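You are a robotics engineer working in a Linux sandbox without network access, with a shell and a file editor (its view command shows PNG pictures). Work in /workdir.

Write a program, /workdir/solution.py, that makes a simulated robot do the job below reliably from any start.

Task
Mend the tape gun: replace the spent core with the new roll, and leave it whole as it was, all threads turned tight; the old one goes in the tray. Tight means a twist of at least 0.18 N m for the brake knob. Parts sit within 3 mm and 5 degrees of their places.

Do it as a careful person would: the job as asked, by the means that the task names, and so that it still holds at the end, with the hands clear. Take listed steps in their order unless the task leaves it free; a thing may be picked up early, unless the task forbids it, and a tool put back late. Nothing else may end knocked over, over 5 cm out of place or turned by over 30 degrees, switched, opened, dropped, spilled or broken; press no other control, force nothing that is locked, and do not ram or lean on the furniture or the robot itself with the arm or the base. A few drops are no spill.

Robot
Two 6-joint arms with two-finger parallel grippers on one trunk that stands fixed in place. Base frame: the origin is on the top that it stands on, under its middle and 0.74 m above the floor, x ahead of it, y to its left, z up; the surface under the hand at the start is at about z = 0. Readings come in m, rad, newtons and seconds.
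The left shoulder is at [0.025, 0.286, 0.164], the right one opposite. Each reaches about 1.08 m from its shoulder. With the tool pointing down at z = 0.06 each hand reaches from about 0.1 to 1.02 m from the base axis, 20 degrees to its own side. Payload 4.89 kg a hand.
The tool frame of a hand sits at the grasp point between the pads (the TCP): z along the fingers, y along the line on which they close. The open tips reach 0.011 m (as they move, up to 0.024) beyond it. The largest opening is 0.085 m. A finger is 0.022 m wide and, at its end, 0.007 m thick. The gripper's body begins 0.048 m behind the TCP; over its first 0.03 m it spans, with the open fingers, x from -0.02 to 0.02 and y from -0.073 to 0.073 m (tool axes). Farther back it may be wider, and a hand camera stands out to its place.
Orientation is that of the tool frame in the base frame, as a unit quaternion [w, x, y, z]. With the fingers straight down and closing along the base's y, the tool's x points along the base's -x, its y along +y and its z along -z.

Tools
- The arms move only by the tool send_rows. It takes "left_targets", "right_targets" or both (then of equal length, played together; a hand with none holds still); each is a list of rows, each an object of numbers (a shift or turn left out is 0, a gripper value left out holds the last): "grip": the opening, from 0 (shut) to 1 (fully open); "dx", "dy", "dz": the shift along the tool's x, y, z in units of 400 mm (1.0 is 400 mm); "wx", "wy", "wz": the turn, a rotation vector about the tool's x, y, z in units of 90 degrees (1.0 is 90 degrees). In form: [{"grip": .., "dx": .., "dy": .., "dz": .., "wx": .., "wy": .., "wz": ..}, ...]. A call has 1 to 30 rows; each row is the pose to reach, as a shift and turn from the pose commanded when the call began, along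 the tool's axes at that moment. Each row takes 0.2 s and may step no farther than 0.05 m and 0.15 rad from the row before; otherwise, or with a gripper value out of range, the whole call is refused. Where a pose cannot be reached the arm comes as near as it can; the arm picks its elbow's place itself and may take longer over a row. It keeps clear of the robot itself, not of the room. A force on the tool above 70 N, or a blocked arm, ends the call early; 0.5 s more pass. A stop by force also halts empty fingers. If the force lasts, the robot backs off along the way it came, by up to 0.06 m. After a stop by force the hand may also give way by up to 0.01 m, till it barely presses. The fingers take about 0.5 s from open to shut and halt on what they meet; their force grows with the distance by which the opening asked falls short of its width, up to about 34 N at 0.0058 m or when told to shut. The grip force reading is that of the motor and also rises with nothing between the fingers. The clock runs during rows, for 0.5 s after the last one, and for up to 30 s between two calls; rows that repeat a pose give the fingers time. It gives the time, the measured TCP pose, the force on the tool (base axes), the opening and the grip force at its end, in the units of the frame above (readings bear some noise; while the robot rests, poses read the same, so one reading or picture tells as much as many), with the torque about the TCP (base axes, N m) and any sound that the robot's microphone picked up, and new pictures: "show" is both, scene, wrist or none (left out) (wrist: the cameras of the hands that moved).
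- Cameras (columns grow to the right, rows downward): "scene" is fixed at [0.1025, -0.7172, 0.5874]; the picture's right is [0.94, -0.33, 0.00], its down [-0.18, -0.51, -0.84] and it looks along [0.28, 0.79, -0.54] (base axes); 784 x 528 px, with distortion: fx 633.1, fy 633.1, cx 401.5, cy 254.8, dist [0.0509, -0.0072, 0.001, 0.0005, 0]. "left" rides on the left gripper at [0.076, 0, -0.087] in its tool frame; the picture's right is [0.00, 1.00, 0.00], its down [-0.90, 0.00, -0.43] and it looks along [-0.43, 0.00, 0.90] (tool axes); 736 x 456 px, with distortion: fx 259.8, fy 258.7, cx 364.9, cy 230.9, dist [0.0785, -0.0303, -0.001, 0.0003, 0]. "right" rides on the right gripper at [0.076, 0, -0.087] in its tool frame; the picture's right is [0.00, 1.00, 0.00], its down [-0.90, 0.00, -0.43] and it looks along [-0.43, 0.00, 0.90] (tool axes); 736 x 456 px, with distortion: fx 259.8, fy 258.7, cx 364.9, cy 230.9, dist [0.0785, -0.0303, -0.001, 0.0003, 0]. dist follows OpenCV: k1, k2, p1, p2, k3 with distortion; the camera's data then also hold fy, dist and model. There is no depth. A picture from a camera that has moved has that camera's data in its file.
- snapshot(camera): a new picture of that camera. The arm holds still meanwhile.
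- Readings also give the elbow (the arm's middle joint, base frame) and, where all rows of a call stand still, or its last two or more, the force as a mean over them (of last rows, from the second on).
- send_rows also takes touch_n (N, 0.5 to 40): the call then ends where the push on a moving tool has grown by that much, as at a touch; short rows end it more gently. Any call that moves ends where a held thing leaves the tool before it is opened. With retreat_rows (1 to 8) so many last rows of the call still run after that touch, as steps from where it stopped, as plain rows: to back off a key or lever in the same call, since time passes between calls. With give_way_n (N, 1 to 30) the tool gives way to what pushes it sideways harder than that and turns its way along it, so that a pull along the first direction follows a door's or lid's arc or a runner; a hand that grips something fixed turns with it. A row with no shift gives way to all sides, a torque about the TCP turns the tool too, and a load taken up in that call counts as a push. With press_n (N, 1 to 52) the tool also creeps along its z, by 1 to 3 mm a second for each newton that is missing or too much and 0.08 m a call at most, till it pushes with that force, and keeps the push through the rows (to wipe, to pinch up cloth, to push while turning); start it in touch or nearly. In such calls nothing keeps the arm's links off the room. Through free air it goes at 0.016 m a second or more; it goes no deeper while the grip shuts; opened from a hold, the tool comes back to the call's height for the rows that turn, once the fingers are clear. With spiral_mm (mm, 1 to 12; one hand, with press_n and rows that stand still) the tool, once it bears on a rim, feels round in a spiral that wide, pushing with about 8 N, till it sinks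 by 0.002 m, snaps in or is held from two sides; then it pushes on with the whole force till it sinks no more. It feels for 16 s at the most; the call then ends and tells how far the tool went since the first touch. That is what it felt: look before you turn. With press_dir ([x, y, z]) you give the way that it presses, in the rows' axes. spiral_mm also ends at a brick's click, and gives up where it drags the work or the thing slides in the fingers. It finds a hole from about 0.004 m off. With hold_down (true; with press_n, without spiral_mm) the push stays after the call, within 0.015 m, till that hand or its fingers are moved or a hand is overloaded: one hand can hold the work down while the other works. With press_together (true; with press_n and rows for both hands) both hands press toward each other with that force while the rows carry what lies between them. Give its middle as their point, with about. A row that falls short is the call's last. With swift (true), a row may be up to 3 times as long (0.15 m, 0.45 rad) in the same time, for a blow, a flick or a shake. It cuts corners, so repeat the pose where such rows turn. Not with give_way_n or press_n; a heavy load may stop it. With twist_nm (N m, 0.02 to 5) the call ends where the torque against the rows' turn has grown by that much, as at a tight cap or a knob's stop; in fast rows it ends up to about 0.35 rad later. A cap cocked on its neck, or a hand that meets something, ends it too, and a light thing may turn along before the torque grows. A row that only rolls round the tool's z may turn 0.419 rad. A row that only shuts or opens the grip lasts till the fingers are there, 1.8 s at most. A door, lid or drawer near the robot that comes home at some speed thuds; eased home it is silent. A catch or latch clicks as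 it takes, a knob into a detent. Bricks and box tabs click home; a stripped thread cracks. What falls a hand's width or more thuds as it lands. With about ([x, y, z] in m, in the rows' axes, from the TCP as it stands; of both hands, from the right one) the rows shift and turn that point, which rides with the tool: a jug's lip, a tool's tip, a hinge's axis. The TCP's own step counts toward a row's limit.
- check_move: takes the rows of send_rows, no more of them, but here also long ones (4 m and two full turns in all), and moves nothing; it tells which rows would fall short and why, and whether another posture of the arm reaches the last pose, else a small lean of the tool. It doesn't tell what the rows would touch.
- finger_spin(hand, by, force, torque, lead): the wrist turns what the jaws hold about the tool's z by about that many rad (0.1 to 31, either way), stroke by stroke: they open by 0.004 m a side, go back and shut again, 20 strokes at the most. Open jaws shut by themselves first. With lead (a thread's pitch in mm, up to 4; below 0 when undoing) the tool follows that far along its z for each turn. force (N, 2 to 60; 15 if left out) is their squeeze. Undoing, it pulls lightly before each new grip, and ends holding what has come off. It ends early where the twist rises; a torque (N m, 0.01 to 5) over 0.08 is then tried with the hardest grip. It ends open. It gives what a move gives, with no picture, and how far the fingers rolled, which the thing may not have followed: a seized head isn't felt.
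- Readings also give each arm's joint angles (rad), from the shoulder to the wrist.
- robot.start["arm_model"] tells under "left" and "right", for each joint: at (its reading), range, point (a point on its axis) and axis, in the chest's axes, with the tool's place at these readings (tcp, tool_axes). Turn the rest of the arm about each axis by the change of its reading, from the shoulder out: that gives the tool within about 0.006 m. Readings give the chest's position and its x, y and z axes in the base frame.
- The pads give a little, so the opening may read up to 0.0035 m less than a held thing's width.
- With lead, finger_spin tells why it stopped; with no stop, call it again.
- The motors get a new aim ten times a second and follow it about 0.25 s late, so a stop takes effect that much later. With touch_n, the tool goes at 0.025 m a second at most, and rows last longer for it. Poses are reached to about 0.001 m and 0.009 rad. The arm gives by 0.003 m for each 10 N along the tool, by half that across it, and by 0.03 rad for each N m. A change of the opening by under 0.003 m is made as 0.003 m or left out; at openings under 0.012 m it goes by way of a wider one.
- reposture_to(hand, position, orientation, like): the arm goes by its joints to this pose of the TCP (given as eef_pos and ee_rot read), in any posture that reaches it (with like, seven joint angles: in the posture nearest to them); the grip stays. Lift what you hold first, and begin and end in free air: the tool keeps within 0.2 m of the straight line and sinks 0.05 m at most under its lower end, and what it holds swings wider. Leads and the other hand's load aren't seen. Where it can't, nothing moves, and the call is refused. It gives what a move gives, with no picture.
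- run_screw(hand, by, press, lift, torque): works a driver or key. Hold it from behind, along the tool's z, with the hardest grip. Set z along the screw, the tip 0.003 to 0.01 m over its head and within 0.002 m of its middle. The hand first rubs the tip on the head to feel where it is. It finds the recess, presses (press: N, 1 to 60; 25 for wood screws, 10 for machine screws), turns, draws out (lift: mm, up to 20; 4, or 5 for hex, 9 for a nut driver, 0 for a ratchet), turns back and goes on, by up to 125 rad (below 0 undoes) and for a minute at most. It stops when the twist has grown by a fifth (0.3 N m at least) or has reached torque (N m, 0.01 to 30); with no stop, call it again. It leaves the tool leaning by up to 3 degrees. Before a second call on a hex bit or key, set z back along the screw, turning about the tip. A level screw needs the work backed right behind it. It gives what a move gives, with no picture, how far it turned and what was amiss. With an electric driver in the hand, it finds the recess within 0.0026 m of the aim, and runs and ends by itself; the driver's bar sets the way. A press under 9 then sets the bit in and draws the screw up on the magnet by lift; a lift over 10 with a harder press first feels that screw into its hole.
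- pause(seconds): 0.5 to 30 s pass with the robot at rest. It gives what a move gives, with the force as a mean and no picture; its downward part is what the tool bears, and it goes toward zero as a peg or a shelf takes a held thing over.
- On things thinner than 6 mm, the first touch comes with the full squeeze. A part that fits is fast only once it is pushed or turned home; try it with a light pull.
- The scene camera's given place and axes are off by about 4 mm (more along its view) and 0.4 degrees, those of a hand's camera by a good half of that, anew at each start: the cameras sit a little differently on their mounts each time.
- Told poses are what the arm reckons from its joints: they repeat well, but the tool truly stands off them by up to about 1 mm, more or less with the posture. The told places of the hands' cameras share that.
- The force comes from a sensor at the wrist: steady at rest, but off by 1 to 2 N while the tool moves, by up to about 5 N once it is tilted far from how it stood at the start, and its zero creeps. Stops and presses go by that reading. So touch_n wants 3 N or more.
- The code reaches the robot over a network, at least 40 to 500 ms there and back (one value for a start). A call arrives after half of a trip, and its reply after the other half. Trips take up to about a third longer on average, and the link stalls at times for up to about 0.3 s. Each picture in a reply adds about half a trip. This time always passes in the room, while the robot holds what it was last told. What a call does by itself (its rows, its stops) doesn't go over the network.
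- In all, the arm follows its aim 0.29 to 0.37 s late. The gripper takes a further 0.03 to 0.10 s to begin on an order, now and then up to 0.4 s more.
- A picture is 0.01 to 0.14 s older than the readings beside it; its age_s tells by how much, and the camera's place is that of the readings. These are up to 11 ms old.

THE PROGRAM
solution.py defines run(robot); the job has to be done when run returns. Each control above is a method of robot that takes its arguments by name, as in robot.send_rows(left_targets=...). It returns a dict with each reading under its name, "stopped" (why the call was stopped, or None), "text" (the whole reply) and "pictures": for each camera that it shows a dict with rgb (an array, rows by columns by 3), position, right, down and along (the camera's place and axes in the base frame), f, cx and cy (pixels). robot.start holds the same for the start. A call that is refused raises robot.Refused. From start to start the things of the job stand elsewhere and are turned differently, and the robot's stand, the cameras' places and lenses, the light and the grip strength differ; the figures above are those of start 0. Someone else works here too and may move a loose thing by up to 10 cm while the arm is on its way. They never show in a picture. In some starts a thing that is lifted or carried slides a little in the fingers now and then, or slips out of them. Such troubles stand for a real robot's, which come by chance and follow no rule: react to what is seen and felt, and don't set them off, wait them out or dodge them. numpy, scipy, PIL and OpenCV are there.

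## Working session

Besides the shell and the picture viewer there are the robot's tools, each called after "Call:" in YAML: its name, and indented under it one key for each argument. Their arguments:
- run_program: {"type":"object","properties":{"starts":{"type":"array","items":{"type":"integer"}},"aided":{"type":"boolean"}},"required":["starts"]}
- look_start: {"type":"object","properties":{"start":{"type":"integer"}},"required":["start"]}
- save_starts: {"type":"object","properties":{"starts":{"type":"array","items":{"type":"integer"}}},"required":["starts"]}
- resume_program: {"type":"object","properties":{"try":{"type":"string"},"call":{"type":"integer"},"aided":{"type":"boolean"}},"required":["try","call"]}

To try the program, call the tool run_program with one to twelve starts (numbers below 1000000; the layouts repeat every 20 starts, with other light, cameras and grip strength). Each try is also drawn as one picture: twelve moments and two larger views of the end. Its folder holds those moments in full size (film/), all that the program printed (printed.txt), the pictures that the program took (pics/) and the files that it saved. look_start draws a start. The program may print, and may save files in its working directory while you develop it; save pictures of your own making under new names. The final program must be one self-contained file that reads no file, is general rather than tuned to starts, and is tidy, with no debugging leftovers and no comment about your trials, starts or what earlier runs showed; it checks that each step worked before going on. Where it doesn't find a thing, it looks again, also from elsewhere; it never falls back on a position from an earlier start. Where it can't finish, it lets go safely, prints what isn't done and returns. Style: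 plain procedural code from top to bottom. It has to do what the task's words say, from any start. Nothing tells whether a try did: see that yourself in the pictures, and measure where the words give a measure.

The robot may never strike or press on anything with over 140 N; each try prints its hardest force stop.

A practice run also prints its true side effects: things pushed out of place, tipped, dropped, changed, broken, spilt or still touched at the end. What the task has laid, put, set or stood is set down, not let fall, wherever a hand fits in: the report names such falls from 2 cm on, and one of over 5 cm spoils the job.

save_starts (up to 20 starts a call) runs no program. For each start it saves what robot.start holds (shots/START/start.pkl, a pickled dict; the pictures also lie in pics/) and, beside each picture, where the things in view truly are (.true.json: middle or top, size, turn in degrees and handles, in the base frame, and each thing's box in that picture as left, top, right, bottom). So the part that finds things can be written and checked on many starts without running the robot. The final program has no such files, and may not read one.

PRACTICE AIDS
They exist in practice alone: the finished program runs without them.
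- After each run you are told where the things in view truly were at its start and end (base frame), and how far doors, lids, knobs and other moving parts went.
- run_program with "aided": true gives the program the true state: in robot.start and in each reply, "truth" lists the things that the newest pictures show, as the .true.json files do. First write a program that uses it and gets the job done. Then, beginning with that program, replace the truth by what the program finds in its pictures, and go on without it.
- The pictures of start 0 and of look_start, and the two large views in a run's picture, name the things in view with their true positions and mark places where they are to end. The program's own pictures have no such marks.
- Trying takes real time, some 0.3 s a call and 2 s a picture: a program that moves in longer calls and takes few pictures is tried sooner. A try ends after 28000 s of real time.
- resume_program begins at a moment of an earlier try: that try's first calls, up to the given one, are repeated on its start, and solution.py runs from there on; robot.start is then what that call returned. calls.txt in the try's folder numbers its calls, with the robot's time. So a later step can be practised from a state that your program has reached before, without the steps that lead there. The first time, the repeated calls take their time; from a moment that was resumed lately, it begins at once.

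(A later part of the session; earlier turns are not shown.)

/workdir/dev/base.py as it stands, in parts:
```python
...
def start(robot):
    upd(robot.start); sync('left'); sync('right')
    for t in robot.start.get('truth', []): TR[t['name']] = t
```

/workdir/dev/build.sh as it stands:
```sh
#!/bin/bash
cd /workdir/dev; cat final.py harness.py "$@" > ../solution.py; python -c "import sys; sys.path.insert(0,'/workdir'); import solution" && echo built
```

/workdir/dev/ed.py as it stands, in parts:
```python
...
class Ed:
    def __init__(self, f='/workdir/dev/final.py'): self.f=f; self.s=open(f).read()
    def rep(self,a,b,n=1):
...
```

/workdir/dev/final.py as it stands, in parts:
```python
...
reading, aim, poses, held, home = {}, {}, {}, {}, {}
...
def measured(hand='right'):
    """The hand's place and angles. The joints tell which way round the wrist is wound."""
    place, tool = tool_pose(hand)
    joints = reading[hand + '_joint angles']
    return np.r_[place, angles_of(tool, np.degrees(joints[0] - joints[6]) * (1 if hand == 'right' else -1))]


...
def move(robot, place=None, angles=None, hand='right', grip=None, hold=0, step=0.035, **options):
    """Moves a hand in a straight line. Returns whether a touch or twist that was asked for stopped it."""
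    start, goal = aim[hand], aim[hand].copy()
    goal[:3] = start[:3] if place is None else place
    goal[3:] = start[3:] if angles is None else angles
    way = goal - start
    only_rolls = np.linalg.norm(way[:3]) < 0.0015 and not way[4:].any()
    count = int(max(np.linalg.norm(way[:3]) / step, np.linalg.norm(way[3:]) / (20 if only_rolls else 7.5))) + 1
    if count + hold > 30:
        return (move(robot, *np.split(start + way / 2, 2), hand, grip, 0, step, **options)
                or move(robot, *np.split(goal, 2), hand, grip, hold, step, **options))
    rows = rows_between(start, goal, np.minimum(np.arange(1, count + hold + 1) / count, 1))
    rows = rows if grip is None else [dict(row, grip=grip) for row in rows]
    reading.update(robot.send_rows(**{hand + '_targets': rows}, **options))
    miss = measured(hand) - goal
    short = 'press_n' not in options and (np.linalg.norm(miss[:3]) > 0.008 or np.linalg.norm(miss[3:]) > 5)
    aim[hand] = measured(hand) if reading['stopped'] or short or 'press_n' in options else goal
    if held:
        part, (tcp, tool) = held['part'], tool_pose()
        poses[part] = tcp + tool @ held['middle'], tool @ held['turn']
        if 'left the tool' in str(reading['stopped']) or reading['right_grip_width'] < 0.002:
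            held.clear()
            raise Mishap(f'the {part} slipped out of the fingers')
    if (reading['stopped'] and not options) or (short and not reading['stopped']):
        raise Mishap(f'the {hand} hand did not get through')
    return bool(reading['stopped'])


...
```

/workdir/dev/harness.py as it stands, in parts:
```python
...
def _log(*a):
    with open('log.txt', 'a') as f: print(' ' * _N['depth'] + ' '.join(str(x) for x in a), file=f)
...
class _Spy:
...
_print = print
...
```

Call:
run_program:
  starts: [412,413,414,415,416,417,418,419,400,401,402,403]

```text
start 412: the program ran to its end; ended at 676 s after 344 calls; force stops 0; side effects: none; picture: runs/029_start412/film.png
truly, at the start (base frame, m): new roll middle [0.263, -0.048, 0.033], turned -108.0 degrees; keeper disc middle [0.407, 0.12, 0.071], turned 80.0 degrees; brake knob middle [0.407, 0.12, 0.087], turned 80.0 degrees; spent core middle [0.407, 0.12, 0.04], turned 80.0 degrees; reload scrap top [0.352, 0.39, 0.013], turned -90.0 degrees; leaflet middle [0.603, 0.1, 0.142], turned -90.0 degrees; tray middle [0.352, 0.39, 0.024], turned -90.0 degrees; tape gun kit board middle [0.432, 0.1, 0.005], turned -90.0 degrees; green tape gun middle [0.335, 0.172, 0.05], turned 80.0 degrees
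truly, at the end (base frame, m): new roll middle [0.407, 0.12, 0.04], turned -108.0 degrees; keeper disc middle [0.407, 0.12, 0.071], turned 81.0 degrees; brake knob middle [0.406, 0.12, 0.087], turned -103.0 degrees; spent core middle [0.351, 0.388, 0.037], turned 81.0 degrees; reload scrap top [0.352, 0.39, 0.013], turned -90.0 degrees; green tape gun middle [0.334, 0.171, 0.05], turned 80.0 degrees; tape gun kit board middle [0.432, 0.1, 0.005], turned -90.0 degrees; leaflet middle [0.603, 0.1, 0.142], turned -90.0 degrees; tray middle [0.352, 0.39, 0.024], turned -90.0 degrees
Trying to put the disc back: the disc is no longer where it was.
The tape gun is reloaded.

start 413: the program ran to its end; ended at 859 s after 423 calls; force stops 0; side effects: none; picture: runs/029_start413/film.png
truly, at the start (base frame, m): new roll middle [0.369, -0.239, 0.033], turned 74.0 degrees; keeper disc middle [0.407, -0.08, 0.071], turned 80.0 degrees; brake knob middle [0.407, -0.08, 0.087], turned 80.0 degrees; spent core middle [0.407, -0.08, 0.04], turned 80.0 degrees; reload scrap top [0.352, 0.19, 0.013], turned -90.0 degrees; leaflet middle [0.603, -0.1, 0.142], turned -90.0 degrees; tray middle [0.352, 0.19, 0.024], turned -90.0 degrees; green tape gun middle [0.335, -0.029, 0.05], turned 80.0 degrees; tape gun kit board middle [0.432, -0.1, 0.005], turned -90.0 degrees
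truly, at the end (base frame, m): new roll middle [0.407, -0.08, 0.039], turned 74.0 degrees; keeper disc middle [0.407, -0.08, 0.071], turned 79.0 degrees; brake knob middle [0.407, -0.08, 0.087], turned -87.0 degrees; spent core middle [0.353, 0.19, 0.037], turned 81.0 degrees; reload scrap top [0.352, 0.19, 0.013], turned -90.0 degrees; green tape gun middle [0.334, -0.029, 0.05], turned 81.0 degrees; tape gun kit board middle [0.432, -0.1, 0.005], turned -90.0 degrees; leaflet middle [0.603, -0.1, 0.142], turned -90.0 degrees; tray middle [0.352, 0.19, 0.024], turned -90.0 degrees
Trying to put the disc back: the disc is no longer where it was.
The tape gun is reloaded.

start 414: the program ran to its end; ended at 541 s after 324 calls; force stops 0; side effects: none; picture: runs/029_start414/film.png
truly, at the start (base frame, m): new roll middle [0.301, -0.187, 0.033], turned -44.0 degrees; keeper disc middle [0.407, -0.03, 0.071], turned 80.0 degrees; brake knob middle [0.407, -0.03, 0.087], turned 80.0 degrees; spent core middle [0.407, -0.03, 0.04], turned 80.0 degrees; reload scrap top [0.352, 0.24, 0.013], turned -90.0 degrees; tray middle [0.352, 0.24, 0.024], turned -90.0 degrees; leaflet middle [0.603, -0.05, 0.142], turned -90.0 degrees; green tape gun middle [0.335, 0.021, 0.05], turned 80.0 degrees; tape gun kit board middle [0.432, -0.05, 0.005], turned -90.0 degrees
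truly, at the end (base frame, m): new roll middle [0.408, -0.03, 0.039], turned -45.0 degrees; keeper disc middle [0.407, -0.03, 0.071], turned 85.0 degrees; brake knob middle [0.408, -0.03, 0.087], turned -89.0 degrees; spent core middle [0.352, 0.239, 0.037], turned 81.0 degrees; reload scrap top [0.352, 0.24, 0.013], turned -90.0 degrees; green tape gun middle [0.336, 0.021, 0.05], turned 80.0 degrees; tape gun kit board middle [0.432, -0.05, 0.005], turned -90.0 degrees; leaflet middle [0.603, -0.05, 0.142], turned -90.0 degrees; tray middle [0.352, 0.24, 0.024], turned -90.0 degrees
The tape gun is reloaded.

start 415: the program ran to its end; ended at 542 s after 320 calls; force stops 0; side effects: none; picture: runs/029_start415/film.png
truly, at the start (base frame, m): new roll middle [0.286, -0.076, 0.033], turned -51.0 degrees; keeper disc middle [0.407, 0.07, 0.071], turned 80.0 degrees; brake knob middle [0.407, 0.07, 0.087], turned 80.0 degrees; spent core middle [0.407, 0.07, 0.04], turned 80.0 degrees; reload scrap top [0.352, 0.34, 0.013], turned -90.0 degrees; tray middle [0.352, 0.34, 0.024], turned -90.0 degrees; leaflet middle [0.603, 0.05, 0.142], turned -90.0 degrees; tape gun kit board middle [0.432, 0.05, 0.005], turned -90.0 degrees; green tape gun middle [0.335, 0.122, 0.05], turned 80.0 degrees
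truly, at the end (base frame, m): new roll middle [0.407, 0.07, 0.039], turned -63.0 degrees; keeper disc middle [0.407, 0.07, 0.071], turned 85.0 degrees; brake knob middle [0.407, 0.07, 0.087], turned -95.0 degrees; spent core middle [0.353, 0.34, 0.037], turned 80.0 degrees; reload scrap top [0.352, 0.34, 0.013], turned -90.0 degrees; green tape gun middle [0.335, 0.121, 0.05], turned 81.0 degrees; tape gun kit board middle [0.432, 0.05, 0.005], turned -90.0 degrees; leaflet middle [0.603, 0.05, 0.142], turned -90.0 degrees; tray middle [0.352, 0.34, 0.024], turned -90.0 degrees
The tape gun is reloaded.

start 416: the program ran to its end; ended at 653 s after 320 calls; force stops 0; side effects: none; picture: runs/029_start416/film.png
truly, at the start (base frame, m): new roll middle [0.39, -0.146, 0.033], turned -64.0 degrees; keeper disc middle [0.407, 0.12, 0.071], turned 80.0 degrees; brake knob middle [0.407, 0.12, 0.087], turned 80.0 degrees; spent core middle [0.407, 0.12, 0.04], turned 80.0 degrees; reload scrap top [0.352, 0.39, 0.013], turned -90.0 degrees; leaflet middle [0.603, 0.1, 0.142], turned -90.0 degrees; tray middle [0.352, 0.39, 0.024], turned -90.0 degrees; tape gun kit board middle [0.432, 0.1, 0.005], turned -90.0 degrees; green tape gun middle [0.335, 0.171, 0.05], turned 80.0 degrees
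truly, at the end (base frame, m): new roll middle [0.407, 0.12, 0.039], turned -64.0 degrees; keeper disc middle [0.407, 0.12, 0.071], turned 81.0 degrees; brake knob middle [0.407, 0.121, 0.087], turned -172.0 degrees; spent core middle [0.351, 0.39, 0.037], turned 81.0 degrees; reload scrap top [0.352, 0.39, 0.013], turned -90.0 degrees; green tape gun middle [0.335, 0.172, 0.05], turned 80.0 degrees; tape gun kit board middle [0.432, 0.1, 0.005], turned -90.0 degrees; leaflet middle [0.603, 0.1, 0.142], turned -90.0 degrees; tray middle [0.352, 0.39, 0.024], turned -90.0 degrees
The tape gun is reloaded.

start 417: the program ran to its end; ended at 587 s after 323 calls; force stops 0; side effects: none; picture: runs/029_start417/film.png
truly, at the start (base frame, m): new roll middle [0.286, -0.321, 0.033], turned -41.0 degrees; keeper disc middle [0.407, 0.02, 0.071], turned 80.0 degrees; brake knob middle [0.407, 0.02, 0.087], turned 80.0 degrees; spent core middle [0.407, 0.02, 0.04], turned 80.0 degrees; reload scrap top [0.352, 0.29, 0.013], turned -90.0 degrees; leaflet middle [0.603, 0.0, 0.142], turned -90.0 degrees; tray middle [0.352, 0.29, 0.024], turned -90.0 degrees; tape gun kit board middle [0.432, 0.0, 0.005], turned -90.0 degrees; green tape gun middle [0.335, 0.071, 0.05], turned 80.0 degrees
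truly, at the end (base frame, m): new roll middle [0.407, 0.021, 0.039], turned -31.0 degrees; keeper disc middle [0.407, 0.021, 0.071], turned 81.0 degrees; brake knob middle [0.407, 0.021, 0.087], turned -146.0 degrees; spent core middle [0.352, 0.29, 0.037], turned 80.0 degrees; reload scrap top [0.352, 0.29, 0.013], turned -90.0 degrees; green tape gun middle [0.334, 0.071, 0.05], turned 81.0 degrees; tape gun kit board middle [0.432, 0.0, 0.005], turned -90.0 degrees; leaflet middle [0.603, 0.0, 0.142], turned -90.0 degrees; tray middle [0.352, 0.29, 0.024], turned -90.0 degrees
The tape gun is reloaded.

start 418: the program ran to its end; ended at 621 s after 336 calls; force stops 0; side effects: none; picture: runs/029_start418/film.png
truly, at the start (base frame, m): new roll middle [0.372, -0.28, 0.033], turned -40.0 degrees; keeper disc middle [0.407, -0.08, 0.071], turned 80.0 degrees; brake knob middle [0.407, -0.08, 0.087], turned 80.0 degrees; spent core middle [0.407, -0.08, 0.04], turned 80.0 degrees; reload scrap top [0.352, 0.19, 0.013], turned -90.0 degrees; leaflet middle [0.603, -0.1, 0.142], turned -90.0 degrees; tape gun kit board middle [0.432, -0.1, 0.005], turned -90.0 degrees; green tape gun middle [0.335, -0.028, 0.05], turned 80.0 degrees; tray middle [0.352, 0.19, 0.024], turned -90.0 degrees
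truly, at the end (base frame, m): new roll middle [0.407, -0.079, 0.04], turned -50.0 degrees; keeper disc middle [0.407, -0.08, 0.071], turned 81.0 degrees; brake knob middle [0.407, -0.079, 0.087], turned -143.0 degrees; spent core middle [0.351, 0.19, 0.037], turned 81.0 degrees; reload scrap top [0.352, 0.19, 0.013], turned -90.0 degrees; green tape gun middle [0.334, -0.028, 0.05], turned 81.0 degrees; tape gun kit board middle [0.432, -0.1, 0.005], turned -90.0 degrees; leaflet middle [0.603, -0.1, 0.142], turned -90.0 degrees; tray middle [0.352, 0.19, 0.024], turned -90.0 degrees
The tape gun is reloaded.

start 419: the program ran to its end; ended at 570 s after 324 calls; force stops 0; side effects: none; picture: runs/029_start419/film.png
truly, at the start (base frame, m): new roll middle [0.27, -0.325, 0.033], turned -11.0 degrees; keeper disc middle [0.407, -0.03, 0.071], turned 80.0 degrees; brake knob middle [0.407, -0.03, 0.087], turned 80.0 degrees; spent core middle [0.407, -0.03, 0.04], turned 80.0 degrees; reload scrap top [0.352, 0.24, 0.013], turned -90.0 degrees; leaflet middle [0.603, -0.05, 0.142], turned -90.0 degrees; tape gun kit board middle [0.432, -0.05, 0.005], turned -90.0 degrees; tray middle [0.352, 0.24, 0.024], turned -90.0 degrees; green tape gun middle [0.335, 0.021, 0.05], turned 80.0 degrees
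truly, at the end (base frame, m): new roll middle [0.407, -0.029, 0.039], turned -13.0 degrees; keeper disc middle [0.407, -0.03, 0.071], turned 80.0 degrees; brake knob middle [0.407, -0.029, 0.087], turned -130.0 degrees; spent core middle [0.352, 0.24, 0.037], turned 80.0 degrees; reload scrap top [0.352, 0.24, 0.013], turned -90.0 degrees; green tape gun middle [0.335, 0.021, 0.05], turned 81.0 degrees; tape gun kit board middle [0.432, -0.05, 0.005], turned -90.0 degrees; leaflet middle [0.603, -0.05, 0.142], turned -90.0 degrees; tray middle [0.352, 0.24, 0.024], turned -90.0 degrees
The tape gun is reloaded.

start 400: the program ran to its end; ended at 516 s after 330 calls; force stops 0; side effects: none; picture: runs/029_start400/film.png
truly, at the start (base frame, m): new roll middle [0.256, -0.267, 0.033], turned 105.0 degrees; keeper disc middle [0.407, -0.03, 0.071], turned 80.0 degrees; brake knob middle [0.407, -0.03, 0.087], turned 80.0 degrees; spent core middle [0.407, -0.03, 0.04], turned 80.0 degrees; reload scrap top [0.352, 0.24, 0.013], turned -90.0 degrees; leaflet middle [0.603, -0.05, 0.142], turned -90.0 degrees; tape gun kit board middle [0.432, -0.05, 0.005], turned -90.0 degrees; tray middle [0.352, 0.24, 0.024], turned -90.0 degrees; green tape gun middle [0.335, 0.021, 0.05], turned 80.0 degrees
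truly, at the end (base frame, m): new roll middle [0.407, -0.03, 0.04], turned 108.0 degrees; keeper disc middle [0.407, -0.03, 0.071], turned 81.0 degrees; brake knob middle [0.407, -0.029, 0.087], turned -150.0 degrees; spent core middle [0.352, 0.239, 0.037], turned 81.0 degrees; reload scrap top [0.352, 0.24, 0.013], turned -90.0 degrees; green tape gun middle [0.334, 0.021, 0.05], turned 81.0 degrees; tape gun kit board middle [0.432, -0.05, 0.005], turned -90.0 degrees; leaflet middle [0.603, -0.05, 0.142], turned -90.0 degrees; tray middle [0.352, 0.24, 0.024], turned -90.0 degrees
The tape gun is reloaded.

start 401: the program ran to its end; ended at 619 s after 332 calls; force stops 0; side effects: none; picture: runs/029_start401/film.png
truly, at the start (base frame, m): new roll middle [0.399, -0.337, 0.033], turned 24.0 degrees; keeper disc middle [0.407, 0.02, 0.071], turned 80.0 degrees; brake knob middle [0.407, 0.02, 0.087], turned 80.0 degrees; spent core middle [0.407, 0.02, 0.04], turned 80.0 degrees; reload scrap top [0.352, 0.29, 0.013], turned -90.0 degrees; leaflet middle [0.603, 0.0, 0.142], turned -90.0 degrees; tray middle [0.352, 0.29, 0.024], turned -90.0 degrees; green tape gun middle [0.335, 0.071, 0.05], turned 80.0 degrees; tape gun kit board middle [0.432, 0.0, 0.005], turned -90.0 degrees
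truly, at the end (base frame, m): new roll middle [0.407, 0.02, 0.039], turned 14.0 degrees; keeper disc middle [0.407, 0.019, 0.071], turned 80.0 degrees; brake knob middle [0.407, 0.02, 0.087], turned 51.0 degrees; spent core middle [0.354, 0.29, 0.037], turned 81.0 degrees; reload scrap top [0.352, 0.29, 0.013], turned -90.0 degrees; green tape gun middle [0.335, 0.071, 0.05], turned 80.0 degrees; tape gun kit board middle [0.432, 0.0, 0.005], turned -90.0 degrees; leaflet middle [0.603, 0.0, 0.142], turned -90.0 degrees; tray middle [0.352, 0.29, 0.024], turned -90.0 degrees
The tape gun is reloaded.

start 402: the program ran to its end; ended at 607 s after 321 calls; force stops 0; side effects: none; picture: runs/029_start402/film.png
truly, at the start (base frame, m): new roll middle [0.307, -0.195, 0.033], turned -44.0 degrees; keeper disc middle [0.407, 0.02, 0.071], turned 80.0 degrees; brake knob middle [0.407, 0.02, 0.087], turned 80.0 degrees; spent core middle [0.407, 0.02, 0.04], turned 80.0 degrees; reload scrap top [0.352, 0.29, 0.013], turned -90.0 degrees; leaflet middle [0.603, 0.0, 0.142], turned -90.0 degrees; tray middle [0.352, 0.29, 0.024], turned -90.0 degrees; green tape gun middle [0.335, 0.071, 0.05], turned 80.0 degrees; tape gun kit board middle [0.432, 0.0, 0.005], turned -90.0 degrees
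truly, at the end (base frame, m): new roll middle [0.407, 0.02, 0.04], turned -45.0 degrees; keeper disc middle [0.407, 0.02, 0.071], turned 79.0 degrees; brake knob middle [0.407, 0.021, 0.087], turned -146.0 degrees; spent core middle [0.354, 0.29, 0.037], turned 81.0 degrees; reload scrap top [0.352, 0.29, 0.013], turned -90.0 degrees; green tape gun middle [0.335, 0.072, 0.05], turned 80.0 degrees; tape gun kit board middle [0.432, 0.0, 0.005], turned -90.0 degrees; leaflet middle [0.603, 0.0, 0.142], turned -90.0 degrees; tray middle [0.352, 0.29, 0.024], turned -90.0 degrees
The tape gun is reloaded.

start 403: the program ran to its end; ended at 767 s after 430 calls; force stops 0; side effects: none; picture: runs/029_start403/film.png
truly, at the start (base frame, m): new roll middle [0.283, -0.262, 0.033], turned -110.0 degrees; keeper disc middle [0.407, 0.02, 0.071], turned 80.0 degrees; brake knob middle [0.407, 0.02, 0.087], turned 80.0 degrees; spent core middle [0.407, 0.02, 0.04], turned 80.0 degrees; reload scrap top [0.352, 0.29, 0.013], turned -90.0 degrees; leaflet middle [0.603, 0.0, 0.142], turned -90.0 degrees; tray middle [0.352, 0.29, 0.024], turned -90.0 degrees; tape gun kit board middle [0.432, 0.0, 0.005], turned -90.0 degrees
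truly, at the end (base frame, m): new roll middle [0.406, 0.02, 0.04], turned -109.0 degrees; keeper disc middle [0.407, 0.02, 0.071], turned 80.0 degrees; brake knob middle [0.406, 0.02, 0.087], turned -133.0 degrees; spent core middle [0.353, 0.29, 0.037], turned 82.0 degrees; reload scrap top [0.352, 0.29, 0.013], turned -90.0 degrees; green tape gun middle [0.334, 0.071, 0.05], turned 81.0 degrees; tape gun kit board middle [0.432, 0.0, 0.005], turned -90.0 degrees; leaflet middle [0.603, 0.0, 0.142], turned -90.0 degrees; tray middle [0.352, 0.29, 0.024], turned -90.0 degrees
Trying to put the spent core in the tray: the core slipped out of the fingers.
Trying to put the new roll on: the roll slipped out of the fingers.
Trying to screw the knob back tight: the right hand did not get through.
The tape gun is reloaded.
```

View /workdir/runs/029_start403/film.png

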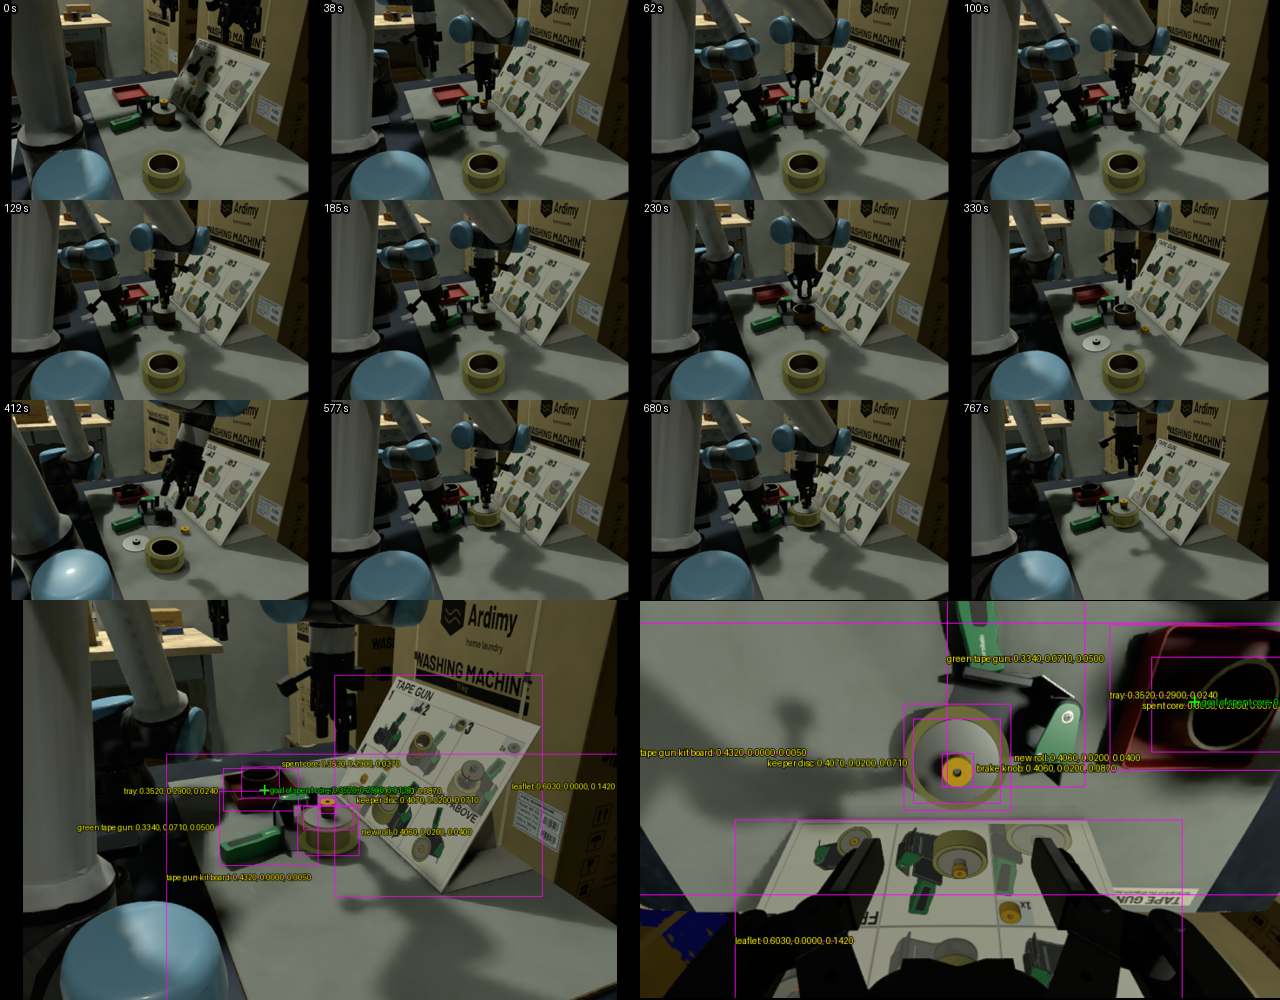

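```bash
cd /workdir; ls runs/029_start403; cat runs/029_start403/printed.txt; wc -l runs/029_start403/calls.txt; sed -n 330,430p runs/029_start403/calls.txt | cut -c1-220
```

```text
calls.txt
film
film.png
pics
printed.txt
solution.py
Trying to put the spent core in the tray: the core slipped out of the fingers.
Trying to put the new roll on: the roll slipped out of the fingers.
Trying to screw the knob back tight: the right hand did not get through.
The tape gun is reloaded.
430 runs/029_start403/calls.txt
330 563.5 s send_rows
331 565.4 s send_rows
332 567.7 s send_rows
333 571.6 s send_rows
334 572.8 s send_rows
335 573.0 s snapshot
336 574.5 s send_rows
337 575.7 s send_rows
338 577.1 s send_rows
339 581.3 s send_rows
340 583.0 s send_rows
341 584.1 s send_rows
342 588.1 s send_rows
343 588.3 s snapshot
344 590.5 s send_rows
345 590.7 s snapshot
346 594.1 s send_rows
347 595.3 s send_rows
348 596.6 s send_rows
349 597.9 s send_rows
350 599.5 s send_rows
351 601.5 s send_rows
352 605.4 s send_rows
353 606.6 s send_rows
354 610.5 s send_rows
355 611.8 s send_rows
356 612.8 s send_rows
357 614.1 s send_rows
358 618.0 s send_rows
359 619.2 s send_rows
360 623.1 s send_rows
361 624.4 s send_rows
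362 625.6 s send_rows
363 626.7 s send_rows
364 628.3 s send_rows
365 633.0 s send_rows
366 634.7 s send_rows
367 638.5 s send_rows
368 639.8 s send_rows
369 641.1 s send_rows
370 642.1 s send_rows
371 643.4 s send_rows
372 647.6 s send_rows
373 648.9 s send_rows
374 652.8 s send_rows
375 654.0 s send_rows
376 655.1 s send_rows
377 656.4 s send_rows
378 660.2 s send_rows
379 661.5 s send_rows
380 665.3 s send_rows
381 666.6 s send_rows
382 667.9 s send_rows
383 668.9 s send_rows
384 670.2 s send_rows
385 674.0 s send_rows
386 676.1 s send_rows
387 680.0 s send_rows
388 681.2 s send_rows
389 682.5 s send_rows
390 683.6 s send_rows
391 684.8 s send_rows
392 687.7 s send_rows
393 689.0 s send_rows
394 690.2 s send_rows
395 691.9 s send_rows
396 693.2 s send_rows
397 694.8 s send_rows
398 699.5 s send_rows
399 701.2 s send_rows
400 701.3 s snapshot
401 703.6 s send_rows
402 703.8 s snapshot
403 708.9 s send_rows
404 710.7 s send_rows
405 714.9 s send_rows
406 717.0 s send_rows
407 718.3 s send_rows
408 718.5 s snapshot
409 720.7 s send_rows
410 720.9 s snapshot
411 725.2 s send_rows
412 726.5 s send_rows
413 727.7 s send_rows
414 729.4 s send_rows
415 730.7 s send_rows
416 731.9 s send_rows
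417 733.1 s send_rows
418 735.8 s send_rows
419 749.0 s finger_spin
420 750.1 s send_rows
421 751.6 s send_rows
422 751.8 s snapshot
423 754.0 s send_rows
424 754.2 s snapshot
425 757.2 s send_rows
426 758.5 s send_rows
427 760.2 s send_rows
428 764.6 s send_rows
429 765.9 s send_rows
430 767.3 s send_rows
```

```bash
cd /workdir; cat > dev/x7.py <<'E'


def run(robot):
    r = _Spy(robot)
    reading.update(robot.start)
    aim.update(left=measured('left'), right=measured('right'))
    _log(robot.start['text'])
    for t in robot.start.get('truth') or []: _log(t['name'], t['centre'], t['yaw'])
E
dev/build.sh x7.py
```

```text
built
```

```bash
cd /workdir; cat > dev/x7.py <<'E'


def run(robot):
    reading.update(robot.start)
    aim.update(left=measured('left'), right=measured('right'))
    _print(robot.start['text'][:1500])
    _print(aim)
    for t in robot.start.get('truth') or []: _print(t['name'], t['centre'], t['yaw'])
E
dev/build.sh x7.py
```

```text
built
```

Call:
resume_program:
  try: "029_start403"
  call: 392

```text
start 403: the program ran to its end; ended at 688 s after 0 calls; force stops 0; side effects: reload body is still touched; reload knob is still touched; picture: runs/030_start403/film.png
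truly, at the start (base frame, m): new roll middle [0.283, -0.262, 0.033], turned -110.0 degrees; keeper disc middle [0.407, 0.02, 0.071], turned 80.0 degrees; brake knob middle [0.407, 0.02, 0.087], turned 80.0 degrees; spent core middle [0.407, 0.02, 0.04], turned 80.0 degrees; reload scrap top [0.352, 0.29, 0.013], turned -90.0 degrees; leaflet middle [0.603, 0.0, 0.142], turned -90.0 degrees; tray middle [0.352, 0.29, 0.024], turned -90.0 degrees; tape gun kit board middle [0.432, 0.0, 0.005], turned -90.0 degrees
truly, at the end (base frame, m): new roll middle [0.413, 0.02, 0.04], turned -107.0 degrees; keeper disc middle [0.414, 0.02, 0.071], turned 83.0 degrees; brake knob middle [0.413, 0.021, 0.087], turned -103.0 degrees; spent core middle [0.353, 0.29, 0.037], turned 82.0 degrees; reload scrap top [0.352, 0.29, 0.013], turned -90.0 degrees; green tape gun middle [0.338, 0.068, 0.05], turned 83.0 degrees; tape gun kit board middle [0.432, 0.0, 0.005], turned -90.0 degrees; leaflet middle [0.603, 0.0, 0.142], turned -90.0 degrees; tray middle [0.352, 0.29, 0.024], turned -90.0 degrees
clock: 687.7
left_eef_pos: [0.2491, 0.0274, 0.0409]
left_ee_rot: [0.104, -0.112, 0.988, 0.008]
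left_wrist_force: [1.0, -0.5, 0.4]
left_wrist_torque: [0.06, 0.08, -0.05]
left_grip_width: 0.0373
left_gripper_force: 37.7
left_joint angles: [0.916, 0.168, 0.0, 2.335, 2.599, 1.758, 1.134]
left_elbow: [0.0981, 0.3602, 0.5829]
right_eef_pos: [0.4141, 0.0204, 0.1065]
right_ee_rot: [0.001, -0.023, 1.0, 0.0]
right_wrist_force: [-0.1, 0.9, 0.5]
right_wrist_torque: [-0.05, -0.06, -0.11]
right_grip_width: 0.0284
right_gripper_force: 37.7
right_joint angles: [0.654, 0.3, 0.0, 1.873, 2.173, 1.573, 0.609]
right_elbow: [0.1551, -0.338, 0.5699]
right joints allow a turn about the tool's z of: [2.443, -3.491]
chest position: [-0.0, -0.0001, 0.1639]
chest axes: [[1.0, 0.0, 0.0], [0.0, 1.0, 0.0], [0.0, 0.0, 1.0]]
stopped in row 12 (right hand): the torque grew by the amount asked; the commanded pose is now the measured one
{'left': array([  0.2491,   0.0274,   0.0409,  12.9349,   2.2579, -11.7624]), 'right': array([ 0.4141,  0.0204,  0.1065,  2.6351,  0.0026, -0.1145])}
```

Call:
resume_program:
  try: "029_start403"
  call: 394

```text
start 403: the program ran to its end; ended at 690 s after 0 calls; force stops 0; side effects: reload body is still touched; picture: runs/031_start403/film.png
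truly, at the start (base frame, m): new roll middle [0.283, -0.262, 0.033], turned -110.0 degrees; keeper disc middle [0.407, 0.02, 0.071], turned 80.0 degrees; brake knob middle [0.407, 0.02, 0.087], turned 80.0 degrees; spent core middle [0.407, 0.02, 0.04], turned 80.0 degrees; reload scrap top [0.352, 0.29, 0.013], turned -90.0 degrees; leaflet middle [0.603, 0.0, 0.142], turned -90.0 degrees; tray middle [0.352, 0.29, 0.024], turned -90.0 degrees; tape gun kit board middle [0.432, 0.0, 0.005], turned -90.0 degrees
truly, at the end (base frame, m): new roll middle [0.413, 0.02, 0.04], turned -107.0 degrees; keeper disc middle [0.414, 0.02, 0.071], turned 83.0 degrees; brake knob middle [0.413, 0.021, 0.087], turned -102.0 degrees; spent core middle [0.353, 0.29, 0.037], turned 82.0 degrees; reload scrap top [0.352, 0.29, 0.013], turned -90.0 degrees; green tape gun middle [0.338, 0.068, 0.05], turned 83.0 degrees; tape gun kit board middle [0.432, 0.0, 0.005], turned -90.0 degrees; leaflet middle [0.603, 0.0, 0.142], turned -90.0 degrees; tray middle [0.352, 0.29, 0.024], turned -90.0 degrees
clock: 690.2
left_eef_pos: [0.249, 0.0276, 0.0409]
left_ee_rot: [0.104, -0.112, 0.988, 0.008]
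left_wrist_force: [1.7, 1.0, -0.9]
left_mean force: [1.44, 0.78, -0.32]
left_wrist_torque: [-0.17, 0.39, 0.11]
left_grip_width: 0.0373
left_gripper_force: 37.3
left_joint angles: [0.916, 0.168, 0.0, 2.337, 2.599, 1.758, 1.133]
left_elbow: [0.0969, 0.36, 0.583]
right_eef_pos: [0.4143, 0.0205, 0.1065]
right_ee_rot: [0.001, -0.067, 0.998, -0.001]
right_wrist_force: [0.2, -0.2, 0.1]
right_mean force: [-0.08, -0.36, 0.04]
right_wrist_torque: [0.03, 0.04, 0.01]
right_grip_width: 0.0529
right_gripper_force: 0.0
right_joint angles: [0.654, 0.3, 0.0, 1.871, 2.173, 1.573, 0.522]
right_elbow: [0.155, -0.3379, 0.5701]
right joints allow a turn about the tool's z of: [2.443, -3.491]
chest position: [-0.0, -0.0001, 0.1639]
chest axes: [[1.0, 0.0, 0.0], [0.0, 1.0, 0.0], [0.0, 0.0, 1.0]]
{'left': array([  0.249 ,   0.0276,   0.0409,  12.9349,   2.2579, -11.7624]), 'right': array([ 0.4143,  0.0205,  0.1065,  7.6815, -0.1066, -0.122 ])}
```

```bash
cd /workdir; python3 - <<'E'
p='dev/final.py'
s=open(p).read()
a="""    short = 'press_n' not in options and (np.linalg.norm(miss[:3]) > 0.008 or np.linalg.norm(miss[3:]) > 5)
"""
b="""    off = np.linalg.norm(miss[:3]) > 0.008 or np.linalg.norm(miss[3:]) > 5
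    short = off and way.any() and 'press_n' not in options
"""
assert s.count(a)==1
s=s.replace(a,b)
a="""    aim[hand] = measured(hand) if reading['stopped'] or short or 'press_n' in options else goal
"""
b="""    aim[hand] = measured(hand) if reading['stopped'] or off or 'press_n' in options else goal
"""
assert s.count(a)==1
s=s.replace(a,b)
open(p,'w').write(s)
E
dev/build.sh
```

```text
built
```

Call:
run_program:
  starts: [504,505,506,507,508,509,510,511,512,513,514,515]

```text
start 504: the program ran to its end; ended at 607 s after 320 calls; force stops 0; side effects: none; picture: runs/032_start504/film.png
truly, at the start (base frame, m): new roll middle [0.419, -0.304, 0.033], turned -142.0 degrees; keeper disc middle [0.407, 0.02, 0.071], turned 80.0 degrees; brake knob middle [0.407, 0.02, 0.087], turned 80.0 degrees; spent core middle [0.407, 0.02, 0.04], turned 80.0 degrees; reload scrap top [0.352, 0.29, 0.013], turned -90.0 degrees; leaflet middle [0.603, 0.0, 0.142], turned -90.0 degrees; tape gun kit board middle [0.432, 0.0, 0.005], turned -90.0 degrees; tray middle [0.352, 0.29, 0.024], turned -90.0 degrees
truly, at the end (base frame, m): new roll middle [0.407, 0.021, 0.039], turned -151.0 degrees; keeper disc middle [0.407, 0.02, 0.071], turned 80.0 degrees; brake knob middle [0.407, 0.02, 0.087], turned -89.0 degrees; spent core middle [0.353, 0.29, 0.037], turned 80.0 degrees; reload scrap top [0.352, 0.29, 0.013], turned -90.0 degrees; green tape gun middle [0.334, 0.071, 0.05], turned 81.0 degrees; tape gun kit board middle [0.432, 0.0, 0.005], turned -90.0 degrees; leaflet middle [0.603, 0.0, 0.142], turned -90.0 degrees; tray middle [0.352, 0.29, 0.024], turned -90.0 degrees
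The tape gun is reloaded.

start 505: the program ran to its end; ended at 656 s after 329 calls; force stops 0; side effects: none; picture: runs/032_start505/film.png
truly, at the start (base frame, m): new roll middle [0.412, -0.159, 0.033], turned -145.0 degrees; keeper disc middle [0.407, 0.02, 0.071], turned 80.0 degrees; brake knob middle [0.407, 0.02, 0.087], turned 80.0 degrees; spent core middle [0.407, 0.02, 0.04], turned 80.0 degrees; reload scrap top [0.352, 0.29, 0.013], turned -90.0 degrees; leaflet middle [0.603, 0.0, 0.142], turned -90.0 degrees; tape gun kit board middle [0.432, 0.0, 0.005], turned -90.0 degrees; tray middle [0.352, 0.29, 0.024], turned -90.0 degrees; green tape gun middle [0.335, 0.071, 0.05], turned 80.0 degrees
truly, at the end (base frame, m): new roll middle [0.407, 0.019, 0.039], turned -144.0 degrees; keeper disc middle [0.407, 0.019, 0.071], turned 80.0 degrees; brake knob middle [0.407, 0.019, 0.087], turned 142.0 degrees; spent core middle [0.353, 0.289, 0.037], turned 81.0 degrees; reload scrap top [0.352, 0.29, 0.013], turned -90.0 degrees; green tape gun middle [0.334, 0.07, 0.05], turned 80.0 degrees; tape gun kit board middle [0.432, 0.0, 0.005], turned -90.0 degrees; leaflet middle [0.603, 0.0, 0.142], turned -90.0 degrees; tray middle [0.352, 0.29, 0.024], turned -90.0 degrees
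The tape gun is reloaded.

start 506: the program ran to its end; ended at 645 s after 321 calls; force stops 0; side effects: none; picture: runs/032_start506/film.png
truly, at the start (base frame, m): new roll middle [0.391, -0.269, 0.033], turned -81.0 degrees; keeper disc middle [0.407, 0.02, 0.071], turned 80.0 degrees; brake knob middle [0.407, 0.02, 0.087], turned 80.0 degrees; spent core middle [0.407, 0.02, 0.04], turned 80.0 degrees; reload scrap top [0.352, 0.29, 0.013], turned -90.0 degrees; leaflet middle [0.603, 0.0, 0.142], turned -90.0 degrees; tape gun kit board middle [0.432, 0.0, 0.005], turned -90.0 degrees; tray middle [0.352, 0.29, 0.024], turned -90.0 degrees; green tape gun middle [0.335, 0.071, 0.05], turned 80.0 degrees
truly, at the end (base frame, m): new roll middle [0.407, 0.02, 0.04], turned -82.0 degrees; keeper disc middle [0.407, 0.019, 0.071], turned 80.0 degrees; brake knob middle [0.407, 0.02, 0.087], turned -152.0 degrees; spent core middle [0.353, 0.289, 0.037], turned 82.0 degrees; reload scrap top [0.352, 0.29, 0.013], turned -90.0 degrees; green tape gun middle [0.334, 0.07, 0.05], turned 81.0 degrees; tape gun kit board middle [0.432, 0.0, 0.005], turned -90.0 degrees; leaflet middle [0.603, 0.0, 0.142], turned -90.0 degrees; tray middle [0.352, 0.29, 0.024], turned -90.0 degrees
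The tape gun is reloaded.

start 507: the program ran to its end; ended at 496 s after 328 calls; force stops 0; side effects: none; picture: runs/032_start507/film.png
truly, at the start (base frame, m): new roll middle [0.247, -0.129, 0.033], turned -176.0 degrees; keeper disc middle [0.407, 0.02, 0.071], turned 80.0 degrees; brake knob middle [0.407, 0.02, 0.087], turned 80.0 degrees; spent core middle [0.407, 0.02, 0.04], turned 80.0 degrees; reload scrap top [0.352, 0.29, 0.013], turned -90.0 degrees; leaflet middle [0.603, 0.0, 0.142], turned -90.0 degrees; tape gun kit board middle [0.432, 0.0, 0.005], turned -90.0 degrees; tray middle [0.352, 0.29, 0.024], turned -90.0 degrees
truly, at the end (base frame, m): new roll middle [0.407, 0.021, 0.039], turned -177.0 degrees; keeper disc middle [0.407, 0.021, 0.071], turned 80.0 degrees; brake knob middle [0.407, 0.021, 0.087], turned -112.0 degrees; spent core middle [0.351, 0.29, 0.037], turned 80.0 degrees; reload scrap top [0.352, 0.29, 0.013], turned -90.0 degrees; green tape gun middle [0.334, 0.071, 0.05], turned 81.0 degrees; tape gun kit board middle [0.432, 0.0, 0.005], turned -90.0 degrees; leaflet middle [0.603, 0.0, 0.142], turned -90.0 degrees; tray middle [0.352, 0.29, 0.024], turned -90.0 degrees
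The tape gun is reloaded.

start 508: the program ran to its end; ended at 576 s after 353 calls; force stops 0; side effects: none; picture: runs/032_start508/film.png
truly, at the start (base frame, m): new roll middle [0.251, -0.235, 0.033], turned -22.0 degrees; keeper disc middle [0.407, -0.03, 0.071], turned 80.0 degrees; brake knob middle [0.407, -0.03, 0.087], turned 80.0 degrees; spent core middle [0.407, -0.03, 0.04], turned 80.0 degrees; reload scrap top [0.352, 0.24, 0.013], turned -90.0 degrees; leaflet middle [0.603, -0.05, 0.142], turned -90.0 degrees; tray middle [0.352, 0.24, 0.024], turned -90.0 degrees; tape gun kit board middle [0.432, -0.05, 0.005], turned -90.0 degrees
truly, at the end (base frame, m): new roll middle [0.407, -0.029, 0.039], turned -23.0 degrees; keeper disc middle [0.407, -0.03, 0.071], turned 80.0 degrees; brake knob middle [0.407, -0.029, 0.087], turned -139.0 degrees; spent core middle [0.352, 0.24, 0.037], turned 80.0 degrees; reload scrap top [0.352, 0.24, 0.013], turned -90.0 degrees; green tape gun middle [0.334, 0.022, 0.05], turned 81.0 degrees; tape gun kit board middle [0.432, -0.05, 0.005], turned -90.0 degrees; leaflet middle [0.603, -0.05, 0.142], turned -90.0 degrees; tray middle [0.352, 0.24, 0.024], turned -90.0 degrees
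Trying to screw the knob back tight: the knob is no longer where it was.
The tape gun is reloaded.

start 509: the program ran to its end; ended at 560 s after 323 calls; force stops 0; side effects: none; picture: runs/032_start509/film.png
truly, at the start (base frame, m): new roll middle [0.259, -0.257, 0.033], turned -22.0 degrees; keeper disc middle [0.407, -0.08, 0.071], turned 80.0 degrees; brake knob middle [0.407, -0.08, 0.087], turned 80.0 degrees; spent core middle [0.407, -0.08, 0.04], turned 80.0 degrees; reload scrap top [0.352, 0.19, 0.013], turned -90.0 degrees; leaflet middle [0.603, -0.1, 0.142], turned -90.0 degrees; tray middle [0.352, 0.19, 0.024], turned -90.0 degrees; tape gun kit board middle [0.432, -0.1, 0.005], turned -90.0 degrees; green tape gun middle [0.335, -0.029, 0.05], turned 80.0 degrees
truly, at the end (base frame, m): new roll middle [0.408, -0.079, 0.04], turned -18.0 degrees; keeper disc middle [0.407, -0.079, 0.071], turned 81.0 degrees; brake knob middle [0.407, -0.078, 0.087], turned -132.0 degrees; spent core middle [0.351, 0.19, 0.037], turned 80.0 degrees; reload scrap top [0.352, 0.19, 0.013], turned -90.0 degrees; green tape gun middle [0.335, -0.028, 0.05], turned 81.0 degrees; tape gun kit board middle [0.432, -0.1, 0.005], turned -90.0 degrees; leaflet middle [0.603, -0.1, 0.142], turned -90.0 degrees; tray middle [0.352, 0.19, 0.024], turned -90.0 degrees
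The tape gun is reloaded.

start 510: the program ran to its end; ended at 569 s after 326 calls; force stops 0; side effects: none; picture: runs/032_start510/film.png
truly, at the start (base frame, m): new roll middle [0.407, -0.3, 0.033], turned 121.0 degrees; keeper disc middle [0.407, 0.02, 0.071], turned 80.0 degrees; brake knob middle [0.407, 0.02, 0.087], turned 80.0 degrees; spent core middle [0.407, 0.02, 0.04], turned 80.0 degrees; reload scrap top [0.352, 0.29, 0.013], turned -90.0 degrees; leaflet middle [0.603, 0.0, 0.142], turned -90.0 degrees; tape gun kit board middle [0.432, 0.0, 0.005], turned -90.0 degrees; tray middle [0.352, 0.29, 0.024], turned -90.0 degrees; green tape gun middle [0.335, 0.071, 0.05], turned 80.0 degrees
truly, at the end (base frame, m): new roll middle [0.408, 0.021, 0.04], turned 130.0 degrees; keeper disc middle [0.408, 0.021, 0.071], turned 80.0 degrees; brake knob middle [0.407, 0.021, 0.087], turned -111.0 degrees; spent core middle [0.353, 0.289, 0.037], turned 81.0 degrees; reload scrap top [0.352, 0.29, 0.013], turned -90.0 degrees; green tape gun middle [0.335, 0.071, 0.05], turned 81.0 degrees; tape gun kit board middle [0.432, 0.0, 0.005], turned -90.0 degrees; leaflet middle [0.603, 0.0, 0.142], turned -90.0 degrees; tray middle [0.352, 0.29, 0.024], turned -90.0 degrees
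The tape gun is reloaded.

start 511: the program ran to its end; ended at 657 s after 328 calls; force stops 0; side effects: none; picture: runs/032_start511/film.png
truly, at the start (base frame, m): new roll middle [0.289, -0.224, 0.033], turned -19.0 degrees; keeper disc middle [0.407, 0.02, 0.071], turned 80.0 degrees; brake knob middle [0.407, 0.02, 0.087], turned 80.0 degrees; spent core middle [0.407, 0.02, 0.04], turned 80.0 degrees; reload scrap top [0.352, 0.29, 0.013], turned -90.0 degrees; leaflet middle [0.603, 0.0, 0.142], turned -90.0 degrees; tape gun kit board middle [0.432, 0.0, 0.005], turned -90.0 degrees; tray middle [0.352, 0.29, 0.024], turned -90.0 degrees; green tape gun middle [0.335, 0.071, 0.05], turned 80.0 degrees
truly, at the end (base frame, m): new roll middle [0.408, 0.02, 0.039], turned -19.0 degrees; keeper disc middle [0.408, 0.02, 0.071], turned 80.0 degrees; brake knob middle [0.408, 0.02, 0.087], turned 86.0 degrees; spent core middle [0.351, 0.289, 0.037], turned 81.0 degrees; reload scrap top [0.352, 0.29, 0.013], turned -90.0 degrees; green tape gun middle [0.336, 0.072, 0.05], turned 80.0 degrees; tape gun kit board middle [0.432, 0.0, 0.005], turned -90.0 degrees; leaflet middle [0.603, 0.0, 0.142], turned -90.0 degrees; tray middle [0.352, 0.29, 0.024], turned -90.0 degrees
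The tape gun is reloaded.

start 512: the program ran to its end; ended at 517 s after 318 calls; force stops 0; side effects: none; picture: runs/032_start512/film.png
truly, at the start (base frame, m): new roll middle [0.263, -0.048, 0.033], turned -108.0 degrees; keeper disc middle [0.407, 0.12, 0.071], turned 80.0 degrees; brake knob middle [0.407, 0.12, 0.087], turned 80.0 degrees; spent core middle [0.407, 0.12, 0.04], turned 80.0 degrees; reload scrap top [0.352, 0.39, 0.013], turned -90.0 degrees; leaflet middle [0.603, 0.1, 0.142], turned -90.0 degrees; tray middle [0.352, 0.39, 0.024], turned -90.0 degrees; tape gun kit board middle [0.432, 0.1, 0.005], turned -90.0 degrees; green tape gun middle [0.335, 0.172, 0.05], turned 80.0 degrees
truly, at the end (base frame, m): new roll middle [0.408, 0.121, 0.04], turned -109.0 degrees; keeper disc middle [0.408, 0.12, 0.071], turned 80.0 degrees; brake knob middle [0.408, 0.121, 0.087], turned -86.0 degrees; spent core middle [0.352, 0.39, 0.037], turned 80.0 degrees; reload scrap top [0.352, 0.39, 0.013], turned -90.0 degrees; green tape gun middle [0.336, 0.172, 0.05], turned 80.0 degrees; tape gun kit board middle [0.432, 0.1, 0.005], turned -90.0 degrees; leaflet middle [0.603, 0.1, 0.142], turned -90.0 degrees; tray middle [0.352, 0.39, 0.024], turned -90.0 degrees
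The tape gun is reloaded.

start 513: the program ran to its end; ended at 522 s after 339 calls; force stops 0; side effects: reload body is still touched; picture: runs/032_start513/film.png
truly, at the start (base frame, m): new roll middle [0.369, -0.239, 0.033], turned 74.0 degrees; keeper disc middle [0.407, -0.08, 0.071], turned 80.0 degrees; brake knob middle [0.407, -0.08, 0.087], turned 80.0 degrees; spent core middle [0.407, -0.08, 0.04], turned 80.0 degrees; reload scrap top [0.352, 0.19, 0.013], turned -90.0 degrees; leaflet middle [0.603, -0.1, 0.142], turned -90.0 degrees; tray middle [0.352, 0.19, 0.024], turned -90.0 degrees; green tape gun middle [0.335, -0.029, 0.05], turned 80.0 degrees; tape gun kit board middle [0.432, -0.1, 0.005], turned -90.0 degrees
truly, at the end (base frame, m): new roll middle [0.427, -0.005, 0.04], turned 76.0 degrees; keeper disc middle [0.427, -0.005, 0.071], turned 81.0 degrees; brake knob middle [0.457, -0.17, 0.018], turned -161.0 degrees; spent core middle [0.355, 0.191, 0.037], turned 79.0 degrees; reload scrap top [0.352, 0.19, 0.013], turned -90.0 degrees; green tape gun middle [0.338, -0.006, 0.05], turned 117.0 degrees; tape gun kit board middle [0.432, -0.1, 0.005], turned -90.0 degrees; leaflet middle [0.603, -0.1, 0.142], turned -90.0 degrees; tray middle [0.352, 0.19, 0.024], turned -90.0 degrees
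Trying to put the new roll on: the roll does not sit in its place.
Trying to screw the knob back tight: the right hand did not get through.
Trying to screw the knob back tight: the right hand did not get through.
Trying to screw the knob back tight: the right hand did not get through.
Trying to screw the knob back tight: the right hand did not get through.
Trying to screw the knob back tight: the right hand did not get through.
Trying to screw the knob back tight: the right hand did not get through.
Trying to screw the knob back tight: the right hand did not get through.
While withdrawing: the right hand did not get through.
Not done: screw the knob back tight.

start 514: the program ran to its end; ended at 531 s after 322 calls; force stops 0; side effects: none; picture: runs/032_start514/film.png
truly, at the start (base frame, m): new roll middle [0.301, -0.187, 0.033], turned -44.0 degrees; keeper disc middle [0.407, -0.03, 0.071], turned 80.0 degrees; brake knob middle [0.407, -0.03, 0.087], turned 80.0 degrees; spent core middle [0.407, -0.03, 0.04], turned 80.0 degrees; reload scrap top [0.352, 0.24, 0.013], turned -90.0 degrees; leaflet middle [0.603, -0.05, 0.142], turned -90.0 degrees; tray middle [0.352, 0.24, 0.024], turned -90.0 degrees; tape gun kit board middle [0.432, -0.05, 0.005], turned -90.0 degrees
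truly, at the end (base frame, m): new roll middle [0.408, -0.03, 0.039], turned -45.0 degrees; keeper disc middle [0.408, -0.03, 0.071], turned 85.0 degrees; brake knob middle [0.407, -0.03, 0.087], turned -141.0 degrees; spent core middle [0.354, 0.239, 0.037], turned 81.0 degrees; reload scrap top [0.352, 0.24, 0.013], turned -90.0 degrees; green tape gun middle [0.335, 0.021, 0.05], turned 80.0 degrees; tape gun kit board middle [0.432, -0.05, 0.005], turned -90.0 degrees; leaflet middle [0.603, -0.05, 0.142], turned -90.0 degrees; tray middle [0.352, 0.24, 0.024], turned -90.0 degrees
The tape gun is reloaded.

start 515: the program ran to its end; ended at 569 s after 353 calls; force stops 0; side effects: none; picture: runs/032_start515/film.png
truly, at the start (base frame, m): new roll middle [0.286, -0.076, 0.033], turned -51.0 degrees; keeper disc middle [0.407, 0.07, 0.071], turned 80.0 degrees; brake knob middle [0.407, 0.07, 0.087], turned 80.0 degrees; spent core middle [0.407, 0.07, 0.04], turned 80.0 degrees; reload scrap top [0.352, 0.34, 0.013], turned -90.0 degrees; leaflet middle [0.603, 0.05, 0.142], turned -90.0 degrees; tape gun kit board middle [0.432, 0.05, 0.005], turned -90.0 degrees; green tape gun middle [0.335, 0.121, 0.05], turned 80.0 degrees; tray middle [0.352, 0.34, 0.024], turned -90.0 degrees
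truly, at the end (base frame, m): new roll middle [0.408, 0.07, 0.039], turned -51.0 degrees; keeper disc middle [0.408, 0.069, 0.071], turned 84.0 degrees; brake knob middle [0.408, 0.07, 0.087], turned -169.0 degrees; spent core middle [0.353, 0.339, 0.037], turned 81.0 degrees; reload scrap top [0.352, 0.34, 0.013], turned -90.0 degrees; green tape gun middle [0.335, 0.121, 0.05], turned 81.0 degrees; tape gun kit board middle [0.432, 0.05, 0.005], turned -90.0 degrees; leaflet middle [0.603, 0.05, 0.142], turned -90.0 degrees; tray middle [0.352, 0.34, 0.024], turned -90.0 degrees
Trying to put the disc back: the disc is no longer where it was.
The tape gun is reloaded.
```

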